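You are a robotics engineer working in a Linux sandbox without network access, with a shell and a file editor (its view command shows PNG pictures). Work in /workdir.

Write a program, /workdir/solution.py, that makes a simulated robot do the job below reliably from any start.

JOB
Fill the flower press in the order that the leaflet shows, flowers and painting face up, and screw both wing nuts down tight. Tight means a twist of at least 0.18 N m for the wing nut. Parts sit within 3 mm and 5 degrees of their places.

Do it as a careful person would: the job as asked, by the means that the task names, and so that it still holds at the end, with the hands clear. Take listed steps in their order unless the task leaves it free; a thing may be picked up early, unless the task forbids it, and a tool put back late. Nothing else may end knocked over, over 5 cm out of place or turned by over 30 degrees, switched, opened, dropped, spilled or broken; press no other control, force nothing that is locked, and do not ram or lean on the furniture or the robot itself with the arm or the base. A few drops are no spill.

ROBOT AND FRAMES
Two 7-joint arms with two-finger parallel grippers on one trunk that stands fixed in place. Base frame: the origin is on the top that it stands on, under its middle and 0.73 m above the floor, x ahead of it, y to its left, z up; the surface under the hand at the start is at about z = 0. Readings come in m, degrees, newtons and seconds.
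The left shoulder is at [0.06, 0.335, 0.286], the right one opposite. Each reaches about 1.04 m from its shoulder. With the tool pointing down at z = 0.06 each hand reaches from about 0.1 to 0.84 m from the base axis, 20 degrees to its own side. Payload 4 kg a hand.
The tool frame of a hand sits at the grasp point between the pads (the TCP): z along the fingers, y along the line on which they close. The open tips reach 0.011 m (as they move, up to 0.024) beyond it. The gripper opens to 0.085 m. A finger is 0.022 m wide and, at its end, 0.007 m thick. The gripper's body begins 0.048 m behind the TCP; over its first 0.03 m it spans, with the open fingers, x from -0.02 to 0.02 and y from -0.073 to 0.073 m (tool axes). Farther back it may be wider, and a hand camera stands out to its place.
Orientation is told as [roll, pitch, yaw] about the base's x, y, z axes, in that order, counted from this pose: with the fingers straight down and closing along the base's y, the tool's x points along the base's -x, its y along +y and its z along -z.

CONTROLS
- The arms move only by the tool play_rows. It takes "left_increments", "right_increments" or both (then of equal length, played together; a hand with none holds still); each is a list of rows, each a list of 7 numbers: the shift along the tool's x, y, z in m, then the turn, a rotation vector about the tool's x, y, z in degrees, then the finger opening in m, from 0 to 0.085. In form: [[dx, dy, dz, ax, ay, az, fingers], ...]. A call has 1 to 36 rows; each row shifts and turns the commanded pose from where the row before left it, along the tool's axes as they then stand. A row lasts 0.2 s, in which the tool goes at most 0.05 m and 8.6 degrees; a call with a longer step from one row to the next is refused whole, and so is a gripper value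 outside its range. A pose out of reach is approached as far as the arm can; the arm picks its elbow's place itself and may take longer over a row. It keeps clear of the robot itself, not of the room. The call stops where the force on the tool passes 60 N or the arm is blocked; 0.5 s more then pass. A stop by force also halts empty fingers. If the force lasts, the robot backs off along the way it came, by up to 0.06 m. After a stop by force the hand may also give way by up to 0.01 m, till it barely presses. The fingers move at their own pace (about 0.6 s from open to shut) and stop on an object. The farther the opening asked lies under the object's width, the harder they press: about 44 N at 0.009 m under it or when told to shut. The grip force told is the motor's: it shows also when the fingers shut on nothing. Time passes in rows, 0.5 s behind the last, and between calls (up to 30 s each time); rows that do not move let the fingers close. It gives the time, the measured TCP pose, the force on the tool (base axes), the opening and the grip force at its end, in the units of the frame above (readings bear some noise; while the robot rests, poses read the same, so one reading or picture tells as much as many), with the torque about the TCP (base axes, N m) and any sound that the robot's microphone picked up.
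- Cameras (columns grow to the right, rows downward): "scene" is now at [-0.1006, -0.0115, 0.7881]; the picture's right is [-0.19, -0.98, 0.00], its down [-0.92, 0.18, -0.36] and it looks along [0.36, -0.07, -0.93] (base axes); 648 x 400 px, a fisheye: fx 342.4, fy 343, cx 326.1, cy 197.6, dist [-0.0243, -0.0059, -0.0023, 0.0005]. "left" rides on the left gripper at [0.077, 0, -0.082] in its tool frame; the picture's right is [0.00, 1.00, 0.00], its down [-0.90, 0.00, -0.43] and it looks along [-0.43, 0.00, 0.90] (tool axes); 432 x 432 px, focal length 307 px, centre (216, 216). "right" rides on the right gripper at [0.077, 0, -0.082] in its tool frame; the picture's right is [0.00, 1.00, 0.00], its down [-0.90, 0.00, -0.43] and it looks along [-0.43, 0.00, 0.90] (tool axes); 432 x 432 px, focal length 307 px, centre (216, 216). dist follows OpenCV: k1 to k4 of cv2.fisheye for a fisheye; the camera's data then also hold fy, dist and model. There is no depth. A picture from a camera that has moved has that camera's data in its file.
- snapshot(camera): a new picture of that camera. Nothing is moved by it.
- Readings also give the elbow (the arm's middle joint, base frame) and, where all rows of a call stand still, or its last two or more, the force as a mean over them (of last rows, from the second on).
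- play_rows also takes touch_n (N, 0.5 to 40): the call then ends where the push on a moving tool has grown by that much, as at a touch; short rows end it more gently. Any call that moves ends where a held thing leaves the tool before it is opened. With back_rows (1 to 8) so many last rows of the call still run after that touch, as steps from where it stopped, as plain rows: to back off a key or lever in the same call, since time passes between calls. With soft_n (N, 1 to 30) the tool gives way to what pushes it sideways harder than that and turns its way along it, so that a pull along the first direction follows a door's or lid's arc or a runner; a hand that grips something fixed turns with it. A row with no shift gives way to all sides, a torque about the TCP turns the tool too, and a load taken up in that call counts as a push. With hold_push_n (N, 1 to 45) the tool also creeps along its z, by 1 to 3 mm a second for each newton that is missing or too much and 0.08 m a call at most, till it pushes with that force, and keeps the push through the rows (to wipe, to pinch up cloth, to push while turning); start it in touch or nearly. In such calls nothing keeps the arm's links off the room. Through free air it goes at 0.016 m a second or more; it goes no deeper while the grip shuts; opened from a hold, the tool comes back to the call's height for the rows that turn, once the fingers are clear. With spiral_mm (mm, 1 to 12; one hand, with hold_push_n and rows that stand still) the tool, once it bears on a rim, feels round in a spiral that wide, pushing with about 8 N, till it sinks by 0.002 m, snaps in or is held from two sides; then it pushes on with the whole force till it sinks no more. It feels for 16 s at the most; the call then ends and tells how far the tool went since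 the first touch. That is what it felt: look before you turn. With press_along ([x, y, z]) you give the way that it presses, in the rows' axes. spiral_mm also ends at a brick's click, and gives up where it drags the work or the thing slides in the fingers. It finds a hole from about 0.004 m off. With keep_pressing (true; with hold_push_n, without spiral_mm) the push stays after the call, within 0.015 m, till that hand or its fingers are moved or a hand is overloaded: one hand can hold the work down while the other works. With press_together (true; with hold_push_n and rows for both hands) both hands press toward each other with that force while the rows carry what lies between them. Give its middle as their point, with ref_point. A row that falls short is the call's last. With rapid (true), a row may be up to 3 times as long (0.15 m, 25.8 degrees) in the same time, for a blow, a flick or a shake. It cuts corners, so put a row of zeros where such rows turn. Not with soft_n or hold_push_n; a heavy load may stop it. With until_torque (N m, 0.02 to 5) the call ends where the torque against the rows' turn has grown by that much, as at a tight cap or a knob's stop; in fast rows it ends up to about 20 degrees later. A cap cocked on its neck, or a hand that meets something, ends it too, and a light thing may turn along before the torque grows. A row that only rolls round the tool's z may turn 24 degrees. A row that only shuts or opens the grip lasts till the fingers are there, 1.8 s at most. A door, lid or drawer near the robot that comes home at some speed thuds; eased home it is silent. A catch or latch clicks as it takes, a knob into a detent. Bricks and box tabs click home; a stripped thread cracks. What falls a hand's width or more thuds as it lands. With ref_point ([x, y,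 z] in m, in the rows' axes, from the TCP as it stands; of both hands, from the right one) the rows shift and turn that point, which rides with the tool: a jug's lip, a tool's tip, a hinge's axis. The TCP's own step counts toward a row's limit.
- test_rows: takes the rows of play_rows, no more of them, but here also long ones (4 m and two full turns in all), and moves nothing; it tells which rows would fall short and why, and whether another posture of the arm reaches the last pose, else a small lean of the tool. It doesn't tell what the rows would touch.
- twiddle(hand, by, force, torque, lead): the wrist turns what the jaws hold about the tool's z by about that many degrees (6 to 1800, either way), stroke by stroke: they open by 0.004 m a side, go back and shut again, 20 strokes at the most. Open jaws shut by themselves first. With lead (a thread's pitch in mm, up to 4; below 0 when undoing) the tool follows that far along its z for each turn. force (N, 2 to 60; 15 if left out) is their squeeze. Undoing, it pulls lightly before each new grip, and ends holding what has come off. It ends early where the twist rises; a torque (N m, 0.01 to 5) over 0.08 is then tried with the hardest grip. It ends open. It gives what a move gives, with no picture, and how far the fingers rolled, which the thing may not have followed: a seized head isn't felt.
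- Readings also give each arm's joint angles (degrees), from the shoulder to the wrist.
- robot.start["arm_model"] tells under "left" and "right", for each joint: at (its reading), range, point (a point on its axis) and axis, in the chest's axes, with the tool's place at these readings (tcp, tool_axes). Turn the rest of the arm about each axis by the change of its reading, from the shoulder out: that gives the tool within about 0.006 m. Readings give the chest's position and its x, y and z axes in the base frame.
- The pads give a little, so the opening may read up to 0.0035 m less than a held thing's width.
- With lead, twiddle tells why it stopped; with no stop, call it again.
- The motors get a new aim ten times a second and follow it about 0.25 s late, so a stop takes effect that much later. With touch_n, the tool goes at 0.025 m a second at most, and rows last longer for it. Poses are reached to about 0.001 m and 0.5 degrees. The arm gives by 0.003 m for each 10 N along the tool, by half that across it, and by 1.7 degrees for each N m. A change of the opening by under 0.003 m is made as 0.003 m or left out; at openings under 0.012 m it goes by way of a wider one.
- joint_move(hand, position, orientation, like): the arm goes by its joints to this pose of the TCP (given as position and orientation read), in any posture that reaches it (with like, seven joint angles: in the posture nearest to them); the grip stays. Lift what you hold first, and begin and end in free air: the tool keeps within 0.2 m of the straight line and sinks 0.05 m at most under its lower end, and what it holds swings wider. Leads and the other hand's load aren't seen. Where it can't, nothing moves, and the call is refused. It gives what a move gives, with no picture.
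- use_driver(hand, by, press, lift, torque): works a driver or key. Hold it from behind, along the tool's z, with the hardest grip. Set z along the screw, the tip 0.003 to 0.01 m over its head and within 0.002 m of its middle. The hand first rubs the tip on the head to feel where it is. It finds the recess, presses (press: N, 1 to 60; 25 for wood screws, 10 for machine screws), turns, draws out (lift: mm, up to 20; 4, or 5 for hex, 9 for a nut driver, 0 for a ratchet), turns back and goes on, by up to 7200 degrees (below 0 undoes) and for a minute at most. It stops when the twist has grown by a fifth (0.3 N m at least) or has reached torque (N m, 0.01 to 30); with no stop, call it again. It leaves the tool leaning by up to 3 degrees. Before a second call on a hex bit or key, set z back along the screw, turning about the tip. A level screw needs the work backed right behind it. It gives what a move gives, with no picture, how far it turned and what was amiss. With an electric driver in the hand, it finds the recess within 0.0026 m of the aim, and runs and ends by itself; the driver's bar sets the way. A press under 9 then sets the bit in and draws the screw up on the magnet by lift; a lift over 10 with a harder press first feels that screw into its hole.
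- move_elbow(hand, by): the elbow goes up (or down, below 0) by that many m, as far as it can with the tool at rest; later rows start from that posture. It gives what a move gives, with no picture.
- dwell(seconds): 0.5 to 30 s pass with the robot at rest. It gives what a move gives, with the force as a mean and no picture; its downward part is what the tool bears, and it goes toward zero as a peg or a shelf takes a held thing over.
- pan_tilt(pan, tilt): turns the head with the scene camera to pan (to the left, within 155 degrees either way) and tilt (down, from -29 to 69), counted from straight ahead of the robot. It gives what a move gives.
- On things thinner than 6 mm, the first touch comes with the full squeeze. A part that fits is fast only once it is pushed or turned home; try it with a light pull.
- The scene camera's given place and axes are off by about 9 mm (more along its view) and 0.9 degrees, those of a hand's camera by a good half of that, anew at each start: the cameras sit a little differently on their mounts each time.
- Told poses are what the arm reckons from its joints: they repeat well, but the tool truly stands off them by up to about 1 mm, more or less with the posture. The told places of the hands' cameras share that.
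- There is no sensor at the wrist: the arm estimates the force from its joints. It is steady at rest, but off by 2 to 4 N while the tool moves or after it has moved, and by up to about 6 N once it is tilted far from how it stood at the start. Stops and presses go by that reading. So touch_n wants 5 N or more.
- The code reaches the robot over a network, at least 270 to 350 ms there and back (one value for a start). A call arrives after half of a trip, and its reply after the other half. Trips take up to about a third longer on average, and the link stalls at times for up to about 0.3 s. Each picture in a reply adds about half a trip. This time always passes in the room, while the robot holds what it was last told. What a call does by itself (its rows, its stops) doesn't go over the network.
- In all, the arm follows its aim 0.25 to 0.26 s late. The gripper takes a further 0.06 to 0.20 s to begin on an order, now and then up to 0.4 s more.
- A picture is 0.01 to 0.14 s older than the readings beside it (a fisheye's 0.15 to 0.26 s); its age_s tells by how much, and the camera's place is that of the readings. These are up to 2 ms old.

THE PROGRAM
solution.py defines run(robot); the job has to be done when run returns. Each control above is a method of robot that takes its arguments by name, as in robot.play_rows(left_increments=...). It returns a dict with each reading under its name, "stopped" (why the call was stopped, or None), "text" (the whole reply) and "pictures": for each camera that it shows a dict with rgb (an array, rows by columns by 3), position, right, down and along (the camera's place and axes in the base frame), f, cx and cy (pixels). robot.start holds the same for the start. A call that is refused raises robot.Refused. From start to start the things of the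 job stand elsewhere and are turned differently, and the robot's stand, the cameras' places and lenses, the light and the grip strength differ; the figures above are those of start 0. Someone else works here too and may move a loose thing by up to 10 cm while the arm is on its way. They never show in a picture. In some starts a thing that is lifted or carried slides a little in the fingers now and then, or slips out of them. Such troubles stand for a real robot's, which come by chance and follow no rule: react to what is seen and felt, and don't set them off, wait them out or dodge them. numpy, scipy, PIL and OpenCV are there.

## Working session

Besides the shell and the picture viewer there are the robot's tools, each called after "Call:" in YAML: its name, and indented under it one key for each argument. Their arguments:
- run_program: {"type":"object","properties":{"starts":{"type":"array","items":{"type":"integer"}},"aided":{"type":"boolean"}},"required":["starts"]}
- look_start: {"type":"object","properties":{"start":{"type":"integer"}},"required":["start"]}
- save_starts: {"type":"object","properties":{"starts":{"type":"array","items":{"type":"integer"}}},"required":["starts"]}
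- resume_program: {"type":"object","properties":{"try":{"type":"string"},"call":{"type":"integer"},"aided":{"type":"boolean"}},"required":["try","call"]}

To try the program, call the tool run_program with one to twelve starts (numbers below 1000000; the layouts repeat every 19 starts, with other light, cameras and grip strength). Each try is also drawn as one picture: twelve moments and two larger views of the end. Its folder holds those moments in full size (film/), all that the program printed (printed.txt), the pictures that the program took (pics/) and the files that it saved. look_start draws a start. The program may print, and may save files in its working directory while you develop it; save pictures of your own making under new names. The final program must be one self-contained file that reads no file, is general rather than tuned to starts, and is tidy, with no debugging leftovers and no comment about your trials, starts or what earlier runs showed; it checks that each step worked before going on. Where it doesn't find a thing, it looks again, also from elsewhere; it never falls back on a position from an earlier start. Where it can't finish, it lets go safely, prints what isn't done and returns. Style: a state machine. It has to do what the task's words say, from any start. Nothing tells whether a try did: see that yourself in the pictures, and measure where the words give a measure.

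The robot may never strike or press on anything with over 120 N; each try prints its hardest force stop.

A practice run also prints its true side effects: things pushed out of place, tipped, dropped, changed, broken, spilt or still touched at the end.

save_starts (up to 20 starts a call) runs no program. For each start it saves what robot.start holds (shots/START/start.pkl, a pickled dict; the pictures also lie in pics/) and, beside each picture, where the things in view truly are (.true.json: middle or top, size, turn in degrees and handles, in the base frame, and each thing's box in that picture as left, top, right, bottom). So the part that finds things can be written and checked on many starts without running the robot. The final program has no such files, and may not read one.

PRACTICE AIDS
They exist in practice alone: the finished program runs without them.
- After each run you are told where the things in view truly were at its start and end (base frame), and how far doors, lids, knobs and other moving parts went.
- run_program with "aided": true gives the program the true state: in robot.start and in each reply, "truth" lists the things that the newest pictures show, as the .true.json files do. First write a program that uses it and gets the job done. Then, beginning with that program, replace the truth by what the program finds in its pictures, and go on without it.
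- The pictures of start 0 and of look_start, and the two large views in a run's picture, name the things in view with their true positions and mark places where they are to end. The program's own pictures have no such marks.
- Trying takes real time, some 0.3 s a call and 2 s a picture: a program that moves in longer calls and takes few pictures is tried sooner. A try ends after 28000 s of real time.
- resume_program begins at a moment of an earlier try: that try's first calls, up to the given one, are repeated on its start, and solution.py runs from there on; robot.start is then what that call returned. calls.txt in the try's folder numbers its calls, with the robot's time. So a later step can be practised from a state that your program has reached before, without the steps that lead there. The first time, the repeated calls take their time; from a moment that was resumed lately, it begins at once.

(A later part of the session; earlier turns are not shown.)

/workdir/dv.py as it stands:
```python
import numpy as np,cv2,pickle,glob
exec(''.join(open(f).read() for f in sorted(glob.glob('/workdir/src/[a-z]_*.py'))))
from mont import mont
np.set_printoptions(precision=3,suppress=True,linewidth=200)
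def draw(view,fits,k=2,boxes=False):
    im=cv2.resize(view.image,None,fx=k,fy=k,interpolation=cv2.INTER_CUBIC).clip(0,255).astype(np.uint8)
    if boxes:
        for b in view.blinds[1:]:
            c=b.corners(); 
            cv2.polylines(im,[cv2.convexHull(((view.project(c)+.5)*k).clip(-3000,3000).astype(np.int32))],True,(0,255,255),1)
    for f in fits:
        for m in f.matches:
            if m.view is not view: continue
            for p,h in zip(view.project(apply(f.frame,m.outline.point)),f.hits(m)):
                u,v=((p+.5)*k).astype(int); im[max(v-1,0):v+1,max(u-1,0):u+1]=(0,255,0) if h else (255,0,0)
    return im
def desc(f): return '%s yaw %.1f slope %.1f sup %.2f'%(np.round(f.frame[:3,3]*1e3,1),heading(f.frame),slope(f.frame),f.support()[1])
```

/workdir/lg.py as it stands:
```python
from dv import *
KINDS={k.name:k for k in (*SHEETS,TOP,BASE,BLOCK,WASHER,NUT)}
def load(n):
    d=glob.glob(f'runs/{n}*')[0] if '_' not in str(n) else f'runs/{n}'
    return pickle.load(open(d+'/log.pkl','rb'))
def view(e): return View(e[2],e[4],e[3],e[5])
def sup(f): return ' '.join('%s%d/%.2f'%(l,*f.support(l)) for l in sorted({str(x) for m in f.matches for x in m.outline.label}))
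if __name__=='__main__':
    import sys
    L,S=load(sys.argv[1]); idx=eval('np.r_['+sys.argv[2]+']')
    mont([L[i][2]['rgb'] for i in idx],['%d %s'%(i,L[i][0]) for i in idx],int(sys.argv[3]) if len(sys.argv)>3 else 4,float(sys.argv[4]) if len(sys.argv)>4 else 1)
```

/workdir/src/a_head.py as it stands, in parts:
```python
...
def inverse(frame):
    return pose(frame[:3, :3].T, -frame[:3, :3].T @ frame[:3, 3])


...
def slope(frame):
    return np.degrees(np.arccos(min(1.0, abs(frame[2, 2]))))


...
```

View /workdir/v/m69.png

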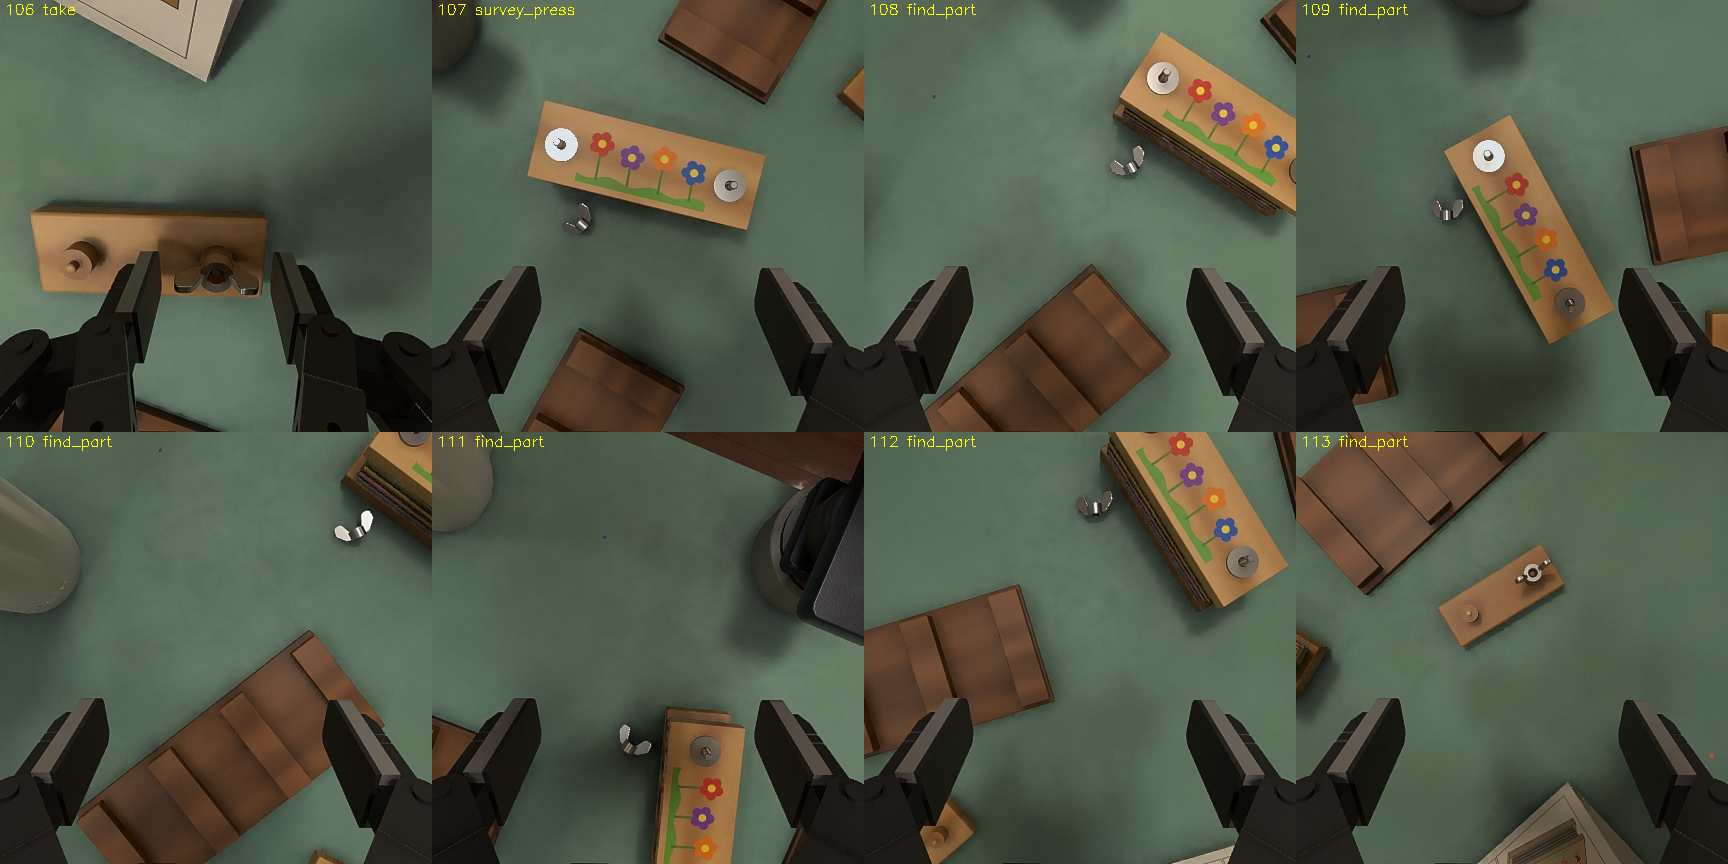

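View /workdir/v/m.png

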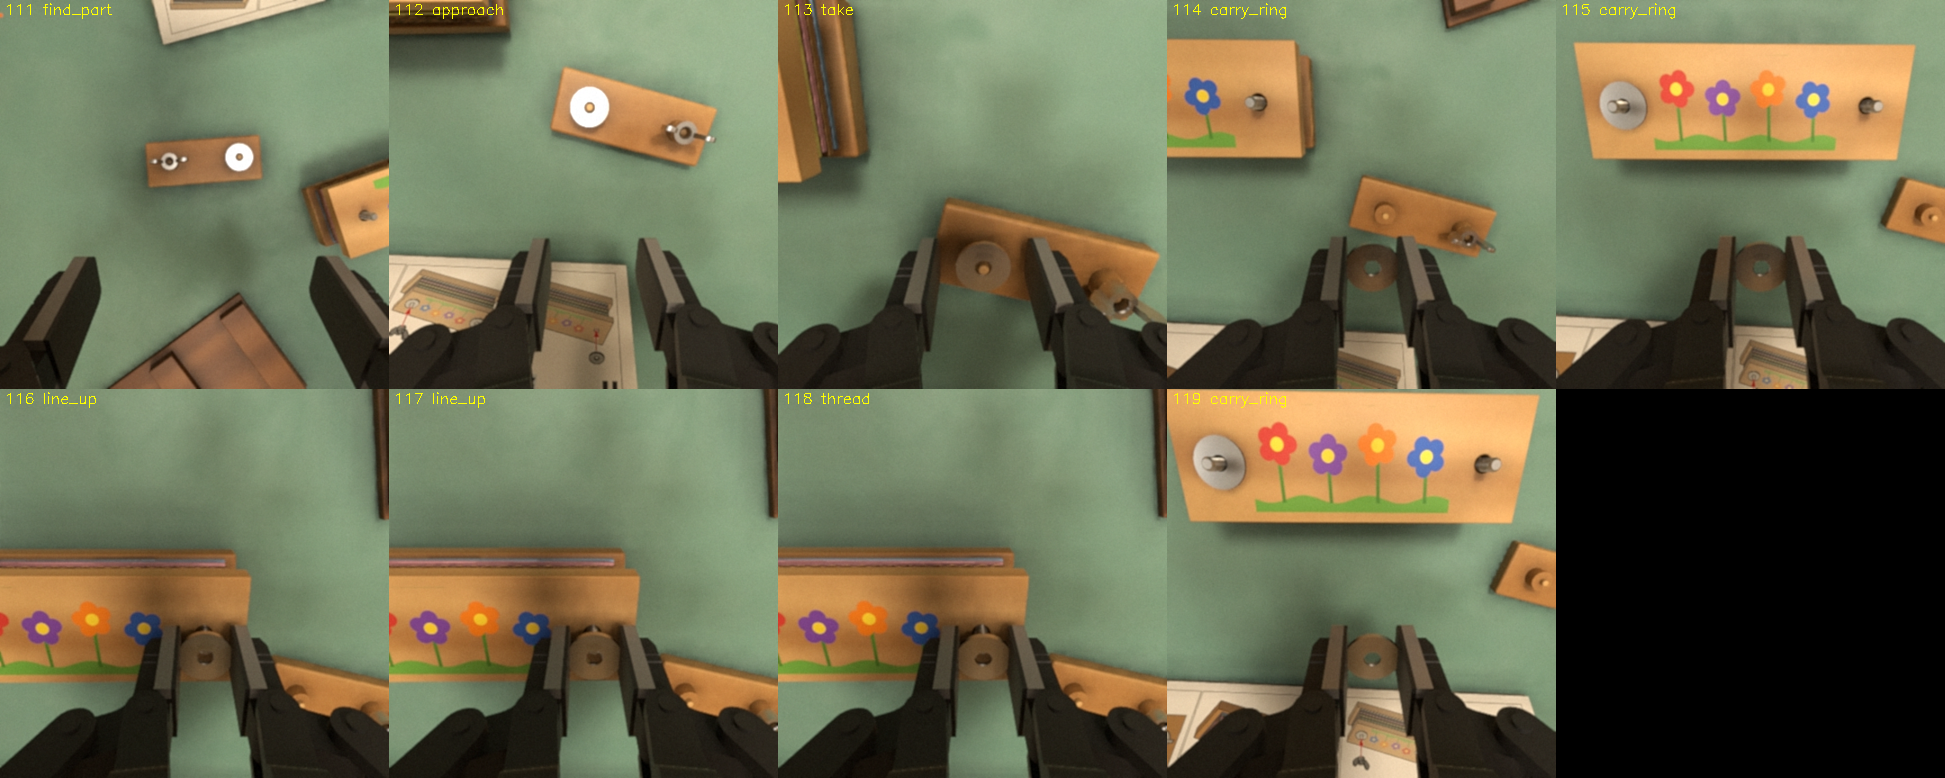

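```bash
cd /workdir; for f in x6.py x6h.py x7.py x8.py x9.py x10.py; do echo "### $f"; cat $f | head -50; done; for r in 034 035 036 037 038 039; do echo "## $r"; head -c 1500 runs/${r}_start6/printed.txt; done; grep -n -A14 "slipped" runs/042_start2/notes.txt | cut -c1-150
```

```text
### x6.py

def xtruth(arm):
    r=arm.robot.snapshot(camera=arm.name); T=r['truth']; T=T['things'] if isinstance(T,dict) else T
    return T
def xroll(arm,deg,sink=0,step=22.5,still=1,**k):
    n=int(np.ceil(abs(deg)/step)); a=arm.aim
    poses=[a]+[a@shift(z=sink*i/n)@turn(deg*i/n) for i in range(1,n+1)]
    arm.reply=arm.robot.play_rows(**{arm.name+'_increments':arm.rows(poses+poses[-1:]*still)},**k)
    arm.aim=arm.measured() if arm.reply['stopped'] else poses[-1]
def xline(arm,tag):
    T=xtruth(arm); m=arm.measured(); p=m[:3,3]
    nut=min((t for t in T if 'nut' in t['name']),key=lambda t:np.linalg.norm(np.array(t['centre'])-p))
    base=[t for t in T if 'board' in t['name'] or 'base' in t['name'] or 'press' in t['name']]
    r=arm.reply
    ex=[l[:80] for l in r['text'].split('\n') if not l.startswith(('left','right_','right joints','time','chest','head'))]
    ms=[arm.robot.dwell(seconds=.5)['right_moment'][2] for _ in range(2)]
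    print(tag,ms,'z%.1f'%(p[2]*1e3),'h%.1f'%heading(m@TOOL_DOWN),'F',arm.reading('force'),'Mz',arm.reading('moment')[2],'w',arm.reading('grip_width'),'| nut',nut['centre'],nut['yaw'],'|',[t['yaw'] for t in base[:1]],[t['centre'][2] for t in T if 'washer' in t['name']],*ex)
    return nut
def start_nut(self):
    arm=self.grip.arm
    arm.opening=.042; arm.holding=False
    for k in range(3):
        r=arm.robot.dwell(seconds=.5 if k<2 else 3); print(r['right_moment'],r['right_force'])
    print(r['text'])
    for i in range(3):
        n=xline(arm,'open')
        nut=shift(n['centre'][0],n['centre'][1],n['centre'][2]-.001) @ turn(n['yaw'])
        nut=same_way(nut,arm.aim@TOOL_DOWN)
        hold=hold_on(NUT,nut,0,0)
        arm.go(nut@hold); xline(arm,'at'); arm.set_fingers(0); xline(arm,'shut')
        for k in range(6):
            xroll(arm,30,.0001,15,3); xline(arm,' r%d'%(30*k+30))
        arm.holding=False; arm.set_fingers(.042); xline(arm,'let go')
        xroll(arm,-180)
    return None
Job.start_nut=start_nut; wrap('start_nut')
### x6h.py

def xtruth(arm):
    r=arm.robot.snapshot(camera=arm.name); T=r['truth']; T=T['things'] if isinstance(T,dict) else T
    return T
def xroll(arm,deg,sink=0,step=22.5,still=1,**k):
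    n=int(np.ceil(abs(deg)/step)); a=arm.aim
    poses=[a]+[a@shift(z=sink*i/n)@turn(deg*i/n) for i in range(1,n+1)]
    arm.reply=arm.robot.play_rows(**{arm.name+'_increments':arm.rows(poses+poses[-1:]*still)},**k)
    arm.aim=arm.measured() if arm.reply['stopped'] else poses[-1]
def xline(arm,tag):
    T=xtruth(arm); m=arm.measured(); p=m[:3,3]
    nut=min((t for t in T if 'nut' in t['name']),key=lambda t:np.linalg.norm(np.array(t['centre'])-p))
    base=[t for t in T if 'board' in t['name'] or 'base' in t['name'] or 'press' in t['name']]
    r=arm.reply
    ex=[l[:80] for l in r['text'].split('\n') if not l.startswith(('left','right_','right joints','time','chest','head'))]
    print(tag,'z%.1f'%(p[2]*1e3),'h%.1f'%heading(m@TOOL_DOWN),'F',arm.reading('force'),'Mz',arm.reading('moment')[2],'w',arm.reading('grip_width'),'| nut',nut['centre'][2],nut['yaw'],'|',[t['yaw'] for t in base[:1]],[(t['centre'][2],t['yaw']) for t in T if 'washer' in t['name']][:1],*ex)
    return nut
### x7.py

def rr(arm,deg,step,still,tag,pre=0,**k):
    n=int(np.ceil(abs(deg)/step))
    arm.reply=arm.robot.play_rows(right_increments=[[0]*7]*pre+[[0,0,0,0,0,deg/max(n,1),0]]*n+[[0]*7]*still,**k); xline(arm,tag+' t%.1f'%arm.reply['time'])

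def start_nut(self):
    arm=self.grip.arm
    t=arm.feel(raised(arm.aim,-.010)); xline(arm,'feel %s'%t)
    arm.set_fingers(.042); n=xline(arm,'open'); print(n)
    arm.robot.dwell(seconds=3); print(xline(arm,'open'))
    for i in range(3):
        n=xline(arm,'back')
        nut=same_way(shift(n['centre'][0],n['centre'][1],n['centre'][2]-.001) @ turn(n['yaw']),arm.aim@TOOL_DOWN)
        arm.go(raised(nut,.026)@TOOL_DOWN); arm.set_fingers(0); xline(arm,'shut')
        for k in range(4): rr(arm,45,23,2,'S',hold_push_n=10 if i==0 else 40,pre=2*(k==0))
        rr(arm,0,1,4,'unpush',hold_push_n=2)
        arm.aim=arm.measured(); arm.set_fingers(.042); print(xline(arm,'let go')['tilt'])
        xroll(arm,-180)
    return None
Job.start_nut=start_nut; wrap('start_nut')
### x8.py

def run(robot):
    c=Counted(robot); JOB[0]=j=Job(c); j.read_leaflet()
    T=robot.snapshot(camera='scene')['truth']; T=T['things'] if isinstance(T,dict) else T
    t=[t for t in T if t['name']=='flower press base'][0]
    j.press=shift(*t['centre'][:2],.016)@turn(t['yaw']); j.layers=j.steps[:9]; j.steps=[NUT]
    _r=Arm.reaches; why=[]
    def reaches(self,goals):
        ok=_r(self,goals)
        if not ok: why.append([l for l in CALLS[-1].split('\n') if 'short' in l or 'row' in l][-1][:0]+CALLS[-1].split('\n',1)[1][:400])
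        return ok
    Arm.reaches=reaches; W=open('why.txt','w')
    for b in BOLTS:
        j.grip=Grip(j.arms[0],np.eye(4),shift(b),0); j.on_bolt=shift(b,0,.049); why.clear(); o=''
        try:
            j.plan_turning(); a=j.turning.arm; h=j.other(a); o+='%s n%d'%(a.name[0],len(why))
            o+=' span %d j7 %.0f'%(j.turning.span,a.reading('joint angles')[6]); j.roll_to(min(180,j.turning.span)); j.steady_press()
            o+=' %s n%d'%(np.round(h.coordinates(h.aim,h.twist(h.aim))[3:]).astype(int) if j.turning.way_out else 'NONE',len(why))
            j.roll_to(j.turning.span); j.roll_to(0); j.roll_to(min(180,j.turning.span)); o+=' swept F%.0f'%np.abs(h.reading('force')).max()
            j.withdraw_stop(); j.finish()
        except Exception as e:
            o+=' !!%r'%e; W.write('\n'.join(why)); open('replies.txt','w').write('\n'.join(CALLS)); print(o); return
        print(o); W.write('\n'.join(why)+'\n=====\n')
    open('replies.txt','w').write('\n'.join(CALLS)); open('notes.txt','w').write('\n'.join(NOTES)+'\n')
### x9.py

def before(j):
    a=j.grip.arm; R=j.robot
    def washer():
        T=R.snapshot(camera=a.name)['truth']; T=T['things'] if isinstance(T,dict) else T
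        return [t['centre'] for t in T if 'washer' in t['name'] and not .015<t['centre'][2]<.026 and t['centre'][2]<.045]
    yaw=150; c=washer()[0]
    def rd(): return 'z%.1f F%.0f w%.1f f%.0f'%(a.reading('position')[2]*1e3,a.reading('force')[2],a.reading('grip_width')*1e3,a.reading('finger_force'))
    a.opening=.03; a.go(raised(a.aim,.03),tool_at(c[0],c[1],.125,yaw))
    for dz,steps in ((0,(.0255,.022)),(-.002,(.0255,.022)),(0,(.025,.0215)),(-.002,(.0245,.021)),(0,(.0225,)),(-.002,(.022,)),(-.004,(.026,.0225,.019))):
        for _ in range(4):
            T0=tool_at(c[0],c[1],.024,yaw)
            a.opening=.03; a.go(raised(T0,.07)); w=washer()
            if w and np.hypot(w[0][0]-c[0],w[0][1]-c[1])<.001: break
            if not w: a.go(raised(T0,.2)); w=washer()
            print('moved',w); c=w[0]
        a.go(raised(T0,.015)); T=raised(T0,dz)
        a.play(a.path([T],.005)+[T]*3); o='%.0f| '%(dz*1e3)+rd()+str(washer())
        for to in steps: a.set_fingers(to); o+=' |%.1f: '%(to*1e3)+rd()
        a.play(a.path([raised(T0,.03)],.005)+[raised(T0,.03)]*3); o+=' | '+rd(); w=washer(); print(o,w)
        a.play(a.path([raised(T0,.001)],.005)+[raised(T0,.001)]*3); a.set_fingers(.034); c=(washer() or [c])[0]; a.go(raised(T0,.015))
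    raise SystemExit
### x10.py

def run(robot):
    c=Counted(robot); JOB[0]=j=Job(c); a=j.arms[1]; b=j.arms[0]; b.park()
    c=(.412,-.105); yaw=139-180
    a.go(tool_at(*c,.12,yaw))
    def rd(): return 'z%.1f F%.0f w%.1f f%.0f'%(a.reading('position')[2]*1e3,a.reading('force')[2],a.reading('grip_width')*1e3,a.reading('finger_force'))
    for pitch in (0,20,45):
      for ov in (6,4.5,3.7,3,2.4,1.8,1.2):
        t=tool_at(c[0],c[1],.011,yaw,pitch)
        T0=max([t@shift(s*.011,0,-tip_reach(.056)) for s in((-1,1) if pitch else (0,))],key=lambda f:f[2,3]); T=raised(T0,-ov/1e3)
        a.opening=.063; a.go(raised(T0,.012)); a.play(a.path([T],.005)+[T]*3); o='p%d ov%.1f '%(pitch,(T0[2,3]-a.reading('position')[2])*1e3)+rd()
        a.set_fingers(.052); print(o,'|',rd()); a.set_fingers(.063)
    a.go(raised(T0,.1))
## 034
26.0->0 | z26.6 F2 w30.4 f0 | z26.6 F2 w0.0 f16 | z41.3 F0 w0.0 f16 [[0.33, -0.264, 0.001]]
25.0->0 | z25.7 F2 w29.9 f0 | z25.8 F3 w0.0 f10 | z40.3 F1 w0.0 f16 [[0.33, -0.264, 0.001]]
24.5->19 | z24.5 F1 w29.9 f0 | z25.8 F2 w19.1 f0 | z39.9 F-1 w18.9 f0 [[0.33, -0.265, 0.001]]
24.0->0 | z23.8 F2 w29.9 f0 | z25.8 F3 w0.0 f10 | z39.7 F-0 w0.0 f17 [[0.329, -0.265, 0.001]]
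23.0->0 | z23.6 F4 w29.9 f0 | z25.7 F6 w0.0 f10 | z37.2 F-0 w0.0 f16 [[0.33, -0.264, 0.001]]
21.0->0 | z23.6 F6 w29.9 f0 | z25.7 F8 w0.0 f10 | z35.9 F0 w0.0 f16 [[0.33, -0.264, 0.001]]
## 035
p0 -6->19 z0 24.0| z23.3 F10 w30.8 f1 | z25.7 F11 w19.6 f0 | z34.3 F-0 w19.1 f0 [[0.33, -0.264, 0.001]]
p0 -10->19 z0 24.0| z23.0 F16 w31.3 f2 | z25.3 F15 w21.2 f1 | z31.3 F-0 w19.6 f0 [[0.329, -0.265, 0.001]]
p0 -10->0 z0 24.0| z23.0 F15 w31.5 f2 | z25.7 F16 w0.0 f4 | z30.1 F-0 w0.0 f17 [[0.328, -0.265, 0.001]]
p15 -1->19 z0 26.0| z25.4 F2 w29.9 f0 | z27.1 F3 w20.5 f2 | z41.2 F-1 w18.9 f0 [[0.326, -0.265, 0.001]]
p30 -1->19 z0 26.3| z35.6 F18 w30.8 f1 | z34.7 F16 w20.5 f2 | z40.0 F2 w18.9 f0 [[0.326, -0.265, 0.001], [0.368, -0.22, 0.001]]
Traceback (most recent call last):
  File "solution.py", line 1994, in run
    try: before(j); j.run(); after(j)
         ~~~~~~^^^
  File "solution.py", line 2017, in before
    a.play(a.path([raised(T0,.002)],.005)+[raised(T0,.002)]*3); a.set_fingers(.034); a.look(); c=(washer() or [c])[0]; a.go(raised(T0,.015))
                                                                                                                       ~~~~^^^^^^^^^^^^^^^^^
  File "solution.py", line 1043, in go
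    raise Trouble(f"the {self.name} arm doesn't reach its goal")
<run_path>.Trouble: the left arm doesn't reach its goal
## 036
{'name': 'steel washer', 'centre': [0.464, -0.303, 0.022], 'size': [0.023, 0.023, 0.002], 'yaw': 95.0, 'tilt': 0, 'foot_top_z': [0.021, 0.023]}
p0 ov0.5 top 47.0| z46.2 F0 w30.4 f0 | z47.2 F3 w19.6 f0
p0 ov1.2 top 47.0| z45.7 F1 w29.7 f0 | z47.1 F4 w18.9 f1
p0 ov1.7 top 47.0| z45.6 F1 w29.9 f0 | z47.1 F3 w19.1 f1
p0 ov2.2 top 47.0| z44.9 F-0 w29.9 f0 | z47.3 F-0 w19.1 f0
p0 ov2.7 top 47.0| z44.0 F-2 w30.4 f0 | z44.0 F-1 w19.6 f1
p0 ov3.3 top 47.0| z43.9 F-1 w30.4 f0 | z44.4 F1 w19.6 f1
p25 ov0.5 top 49.4| z48.5 F-1 w29.7 f0 | z48.5 F-2 w18.9 f0
p25 ov1.2 top 49.4| z47.9 F-0 w29.7 f0 | z48.0 F-0 w18.4 f0
p25 ov1.7 top 49.4| z48.0 F0 w29.7 f0 | z48.0 F0 w18.4 f0
p25 ov2.2 top 49.4| z47.3 F0 w29.7 f0 | z47.4 F0 w18.4 f0
p25 ov2.7 top 49.4| z46.7 F2 w29.7 f0 | z46.8 F2 w18.9 f0
p25 ov3.3 top 49.4| z46.7 F0 w29.7 f0 | z46.4 F1 w18.9 f0
Traceback (most recent call last):
  File "solution.py", line 2018, in run
    if abs(cam[2,2])<.5 and b.reaches([t]): b.go(raised(t,.0)); b.look(); break
                                            ~~~~^^^^^^^^^^^^^^
  File "solution.py", line 1040, in go
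    raise Trouble(stopped)
<run_path>.Trouble: stopped in row 3 (left hand): the arm was blocked (hand on the other arm); the commanded pose is now the measured one
## 037
p0 ov7.8 z22.9 F-0 w63.3 f0 | z23.1 F1 w55.9 f20
p0 ov6.0 z24.7 F1 w63.3 f0 | z24.9 F1 w55.9 f20
p0 ov5.4 z25.3 F-1 w63.3 f0 | z25.3 F-2 w55.9 f19
p0 ov4.4 z26.3 F1 w63.3 f0 | z26.4 F-2 w55.9 f19
p0 ov3.9 z26.8 F-2 w63.3 f0 | z26.9 F-1 w55.9 f18
p0 ov3.7 z27.0 F-1 w63.3 f0 | z27.0 F-1 w55.9 f19
p0 ov2.8 z27.9 F0 w63.3 f0 | z27.9 F0 w55.9 f19
p20 ov7.3 z26.0 F-0 w63.3 f0 | z26.0 F-1 w55.9 f19
p20 ov5.7 z27.6 F-1 w63.3 f0 | z27.7 F-1 w55.9 f19
p20 ov5.6 z27.7 F-0 w63.3 f0 | z27.8 F-0 w55.9 f19
p20 ov4.8 z28.5 F-1 w63.3 f0 | z28.7 F-1 w55.9 f19
p20 ov3.3 z30.0 F-1 w63.3 f0 | z30.1 F-0 w55.9 f19
p20 ov3.0 z30.3 F0 w63.3 f0 | z30.3 F1 w55.9 f19
p20 ov2.1 z31.2 F-0 w63.3 f0 | z31.3 F-0 w55.9 f19
p45 ov7.3 z25.4 F-1 w63.3 f0 | z25.6 F-1 w55.9 f18
p45 ov5.4 z27.3 F-1 w63.3 f0 | z27.3 F-1 w55.9 f19
p45 ov5.0 z27.7 F-2 w63.3 f0 | z27.9 F-2 w55.9 f19
p45 ov3.8 z28.9 F-2 w63.3 f0 | z29.0 F-2 w55.9 f19
p45 ov3.4 z29.3 F-1 w63.3 f0 | z29.4 F-1 w55.9 f19
p45 ov3.3 z29.4 F-1 w63.3 f0 | z29.5 F-1 w55.9 f19
p45 ov2.1 z30.6 F-0 w63.3 f0 | z30.7 F0 w55.9 f19
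## 038
0| z24.9 F2 w30.4 f0 |25.5: z25.0 F2 w25.5 f0 |22.0: z25.0 F2 w22.3 f0 | z39.0 F-1 w22.3 f0 []
-2| z23.5 F4 w30.4 f0 |25.5: z23.8 F5 w25.5 f0 |22.0: z24.0 F5 w21.6 f0 | z39.2 F-2 w21.6 f0 []
0| z24.6 F3 w29.7 f0 |25.0: z24.6 F3 w24.8 f0 |21.5: z24.6 F3 w21.6 f0 | z39.7 F0 w21.6 f0 []
-2| z23.6 F4 w29.7 f0 |24.5: z23.9 F4 w23.9 f0 |21.0: z24.0 F4 w20.5 f0 | z39.4 F-1 w20.7 f0 []
0| z24.5 F2 w29.7 f0 |22.5: z24.5 F2 w22.8 f0 | z39.0 F0 w22.8 f0 []
-2| z23.3 F4 w29.7 f0 |22.0: z24.1 F5 w20.5 f1 | z39.0 F-0 w23.2 f0 []
-4| z23.3 F8 w30.4 f1 |26.0: z23.6 F6 w26.0 f0 |22.5: z23.9 F6 w22.3 f0 |19.0: z23.9 F7 w19.6 f0 | z35.4 F-0 w19.1 f0 []
## 039
0| z24.9 F2 w30.4 f0[[0.407, -0.313, 0.001]] |25.5: z25.0 F2 w25.5 f0 |22.0: z24.9 F2 w22.3 f0 | z54.5 F0 w22.3 f0 [[0.407, -0.313, 0.001]]
-2| z23.4 F2 w30.4 f0[[0.407, -0.313, 0.001]] |25.5: z23.7 F2 w26.9 f0 |22.0: z25.0 F5 w22.1 f0 | z51.9 F-0 w21.6 f0 [[0.407, -0.313, 0.001]]
Traceback (most recent call last):
  File "solution.py", line 1994, in run
    try: before(j); j.run(); after(j)
         ~~~~~~^^^
  File "solution.py", line 2012, in before
    a.opening=.03; a.go(raised(T0,.07)); w=washer()
                   ~~~~^^^^^^^^^^^^^^^^
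  File "solution.py", line 1043, in go
    raise Trouble(f"the {self.name} arm doesn't reach its goal")
<run_path>.Trouble: the left arm doesn't reach its goal
80:!!! carry: Lost('the part has slipped out of the fingers')
81-458 c267 carry [75:75] [312.9 171.3  16.6] y-27.2 s0.0 hold [0.  0.  9.7] y-0.0 s0.0
82-460 c269 recover [75:75] 
83-463 c272 survey_press [75:76] [314.5 169.7  16.4] y-27.3 s0.1
84-463 c272 go_on [76:76] 
85-475 c281 find_part [76:79] 
86-475 c282 plan [79:79] top board [399.  241.6  10.7] y-2.8 s0.1 left pitch 28 cost 2.3
87-484 c284 approach [79:80] [399.1 241.2  11.2] y-2.7 s0.1
88-491 c288 take [80:80] w 0.0559 f 18.0 hold [ 9.3  0.  12.6] y180.0 s28.0
89-498 c294 carry [80:82] [313.9 169.8  16.2] y-27.3 s0.1 hold [ 8.7 -0.2 13.6] y-179.9 s28.1
90-501 c296 line_up [82:83] hold [ 8.9 -0.  13.5] y-179.9 s28.4 end-17/1.00 hole-24/1.00 side+32/1.00 side-32/1.00
91-503 c298 thread [83:84] hold [ 9.  -0.  13.4] y-179.9 s28.5 end-17/1.00 hole-24/1.00 side+32/1.00 side-32/1.00
92-508 c301 lay_down [84:84] 
93-508 c302 check_place [84:85] end+17/1.00 end-17/1.00 side+53/1.00 side-53/1.00
94-512 c305 find_part [85:86] 
```

```bash
cd /workdir; cat > t59.py <<'E'
from lg import *
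for run in [r[5:] for r in sorted(glob.glob('runs/04[1-6]_*'))]:
    try: L,S=load(run)
    except Exception: continue
    prev=None
    for (n,c,s),(n2,c2,s2) in zip(S,S[1:]):
        if n in('carry','carry_ring','line_up','thread','set_nut') and s['grip'] and s2['grip'] and s['steps']:
            a,b=inverse(s['grip'][1]),inverse(s2['grip'][1])
            d=(b-a)[:3,3]*1e3; r=np.degrees(Rotation.from_matrix((b@inverse(a))[:3,:3]).as_rotvec())
            ring=s['steps'][0] in('washer','wing nut')
            if np.hypot(d[0],d[2])>(0.7 if ring else 1.6) or abs(r[1])>2.5: print(run,c,n,s['steps'][0],'pitch %.0f'%slope(s['grip'][1]),'tool d',d.round(1),'rot',r.round(1))
E
python t59.py
```

```text
041_start6 108 carry fern blotter pitch 22 tool d [-1.2  0.   3.5] rot [-0.4  0.2 -0.1]
041_start6 162 carry pansy blotter pitch 8 tool d [0.3 0.  3.1] rot [-0.8  1.2 -0.1]
041_start6 249 carry corrugated pad pitch 16 tool d [-0.3 -0.3  1.6] rot [1.8 0.2 0.4]
042_start16 135 carry corrugated pad pitch 8 tool d [ 1.3  0.1 -1.1] rot [ 1.2 -0.4  0.1]
042_start2 50 carry daisy blotter pitch 8 tool d [1.4 0.  6.3] rot [ 0.2 -0.4  0. ]
042_start2 102 carry fern blotter pitch 0 tool d [ 0.3 -0.2  5.7] rot [-1.6 -0.7  0.1]
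042_start2 186 carry corrugated pad pitch 8 tool d [-0.9  0.1  3.7] rot [-0.3  2.9 -0.1]
043_start41 318 carry_ring washer pitch 8 tool d [ 2.2 -0.2  0.5] rot [-0.2  0.9 -0. ]
043_start45 297 carry_ring washer pitch 8 tool d [1.1 0.5 0.2] rot [-0. -0. -0.]
043_start56 139 line_up corrugated pad pitch 8 tool d [-0.4 -0.1  3.6] rot [ 0.2 -0.9 -0.2]
043_start56 160 carry pansy blotter pitch 16 tool d [ 0.1 -0.3  0.2] rot [ 1.8 -4.  -0.4]
043_start56 572 carry_ring wing nut pitch 8 tool d [-0.7 -1.1 -0.1] rot [0.3 0.2 0. ]
043_start56 581 set_nut wing nut pitch 8 tool d [-0.8  0.2 -0.1] rot [ 0.2 -0.2  0. ]
045_start42 78 carry corrugated pad pitch 8 tool d [-0.1  0.5  3. ] rot [ 0.3  2.6 -0. ]
045_start42 104 carry fern blotter pitch 8 tool d [0.8 0.5 4.2] rot [ 0.3 -1.   0.1]
045_start42 132 carry corrugated pad pitch 8 tool d [-0.8  0.5  4.1] rot [-0.2  2.6 -0.1]
045_start42 322 carry_ring washer pitch 8 tool d [0.8 0.6 0.1] rot [ 0.1 -0.3  0. ]
045_start52 50 carry daisy blotter pitch 8 tool d [-0.   0.1  2.6] rot [-1.3  3.2 -0.1]
045_start52 76 carry corrugated pad pitch 24 tool d [3.6 0.  4. ] rot [ 0.1 -0.2  0.3]
045_start52 333 carry top board pitch 8 tool d [-2.1  0.2  6.4] rot [ 0.3 -0.4  0.1]
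045_start57 76 carry corrugated pad pitch 16 tool d [ 1.7 -0.1  4.6] rot [-0.1  0.3 -0. ]
045_start57 107 carry fern blotter pitch 16 tool d [-0.2  0.2  2.8] rot [0.8 0.3 0.5]
045_start57 135 carry corrugated pad pitch 16 tool d [ 0.1 -0.   4.5] rot [ 0.8 -1.   0.4]
045_start57 199 carry corrugated pad pitch 16 tool d [ 0.2 -0.1  3.4] rot [ 0.7 -0.7  0.4]
045_start57 226 carry poppy blotter pitch 16 tool d [-0.6  0.2 -0.1] rot [-2.   3.  -0.3]
045_start57 276 carry top board pitch 8 tool d [-0.1 -0.2  4.7] rot [-0.9 -0.2 -0. ]
045_start58 50 carry daisy blotter pitch 24 tool d [ 0.6  0.3 -2.1] rot [ 1.5 -0.1 -0.3]
045_start58 319 carry_ring washer pitch 8 tool d [-3.4  0.3 -0.7] rot [-0.2 -1.5 -0. ]
045_start58 580 set_nut wing nut pitch 8 tool d [-0.8 -0.1 -0.2] rot [-0.  -0.5  0. ]
045_start60 50 carry daisy blotter pitch 16 tool d [ 0.5 -0.   1.6] rot [-0.7 -2.1  0.2]
045_start60 160 carry pansy blotter pitch 16 tool d [0.3 0.  4.3] rot [ 0.2 -0.7 -0.1]
045_start60 188 carry corrugated pad pitch 28 tool d [ 1.8 -0.1  0.5] rot [-1.3 -0.4 -0.7]
045_start60 311 carry_ring washer pitch 8 tool d [ 1.5 -0.5  0.2] rot [ 0.2 -0.1  0. ]
045_start65 144 line_up corrugated pad pitch 9 tool d [ 0.5 -0.1  5.2] rot [-1.9 -4.   0.4]
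045_start73 50 carry daisy blotter pitch 24 tool d [2.6 0.3 4.6] rot [0.  0.6 0.3]
045_start73 214 carry poppy blotter pitch 24 tool d [2.8 0.2 5. ] rot [ 0. -1.  0.]
045_start73 241 carry corrugated pad pitch 8 tool d [ 1.4  0.  -1. ] rot [ 0.8 -0.9 -0. ]
046_start65 146 line_up corrugated pad pitch 8 tool d [ 0.  -0.   3.9] rot [ 0.4 -1.1  0.1]
046_start65 218 carry poppy blotter pitch 16 tool d [-2.   0.   8.1] rot [-0.2 -1.4  0.1]
046_start65 224 line_up poppy blotter pitch 17 tool d [-0.5  0.   2.1] rot [ 0.4 -4.7  0. ]
046_start66 79 carry corrugated pad pitch 0 tool d [-0.3  0.1  3.3] rot [-0.3 -0.1 -0.1]
046_start66 297 carry corrugated pad pitch 28 tool d [-1.8  0.1  4.2] rot [ 0.3 -0.3  0.1]
046_start66 350 carry_ring washer pitch 8 tool d [0.8 0.5 0.1] rot [0.1 0.1 0. ]
046_start66 374 carry_ring washer pitch 8 tool d [1.8 0.1 0.9] rot [0.8 3.8 0.1]
046_start66 386 carry_ring washer pitch 2 tool d [-1.1  0.   0.2] rot [0.2 2.3 0. ]
046_start68 78 carry corrugated pad pitch 8 tool d [-0.   0.2  1.9] rot [-0.1 -0.5  0.1]
046_start68 303 carry_ring washer pitch 8 tool d [ 1.2 -0.6  0.2] rot [0.3 0.5 0. ]
046_start68 589 set_nut wing nut pitch 8 tool d [-0.7 -0.1 -0.1] rot [0.  0.1 0. ]
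046_start69 50 carry daisy blotter pitch 8 tool d [-0.5  0.5  4.9] rot [0.7 3.4 0.1]
046_start69 219 carry poppy blotter pitch 16 tool d [-0.2  0.4  0.2] rot [-1.7  3.2 -0.2]
046_start69 245 carry corrugated pad pitch 8 tool d [-0.3 -0.1  2.4] rot [-0.1  2.2  0. ]
046_start70 166 carry pansy blotter pitch 28 tool d [-1.1  0.3  3.9] rot [-0.8 -0.4 -0.5]
046_start70 225 carry poppy blotter pitch 8 tool d [-0.7 -0.   2.1] rot [-0.7  1.5 -0.1]
046_start70 285 carry top board pitch 8 tool d [-1.2  0.   5.7] rot [-0.3 -0.3  0.1]
046_start72 187 carry corrugated pad pitch 8 tool d [-0.9 -0.2  6.6] rot [-0.4  2.  -0.1]
046_start72 211 carry poppy blotter pitch 22 tool d [-1.5 -0.1  3. ] rot [-0.3  0.3 -0.1]
046_start72 291 carry_ring washer pitch 8 tool d [0.8 0.2 0.2] rot [0.1 0.3 0. ]
```

```bash
cd /workdir; ls; wc -l src/*.py; cat build.sh
```

```text
__pycache__
ba0.py
build.sh
cal0.pkl
col0.py
crop.py
dev.py
dv.py
e1.py
e2.py
ed.py
explib.py
geo0.py
lf.py
lf2.py
lg.py
mont.py
mounts.pkl
nn.sh
nt.sh
pb.py
pics
rj.py
rp.sh
rs.py
rs_tail.py
runs
sc.py
shots
solution.py
src
src_027
src_033
src_042
src_045
start0
t1.py
t10.py
t11.py
t12.py
t13.py
t14.py
t15.py
t16.py
t17.py
t18.py
t19.py
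t2.py
t20.py
t21.py
t22.py
t3.py
t30.py
t31.py
t32.py
t33.py
t34.py
t35.py
t36.py
t37.pkl
t37.py
t38.py
t4.py
t40.py
t41.py
t42.py
t43.py
t44.py
t45.py
t46.py
t5.py
t50.py
t51.py
t52.pkl
t52.py
t53.py
t54.py
t55.pkl
t55.py
t56.py
t57.py
t58.py
t59.py
t6.py
t7.py
t8.py
t9.py
tt.py
v
vis0.py
x1.py
x10.py
x11.py
x12.py
x2.py
x3.py
x4.py
x5.py
x6.py
x6h.py
x7.py
x8.py
x9.py
   206 src/a_head.py
   296 src/b_vision.py
    68 src/c_calib.py
   267 src/c_find.py
    49 src/c_leaflet.py
   248 src/d_arm.py
   201 src/e_plan.py
   770 src/f_job.py
  2105 total
#!/bin/bash
# usage: build.sh [tail files]
cd /workdir; cat src/[a-z]_*.py "$@" > solution.py; python3 -m py_compile solution.py
```

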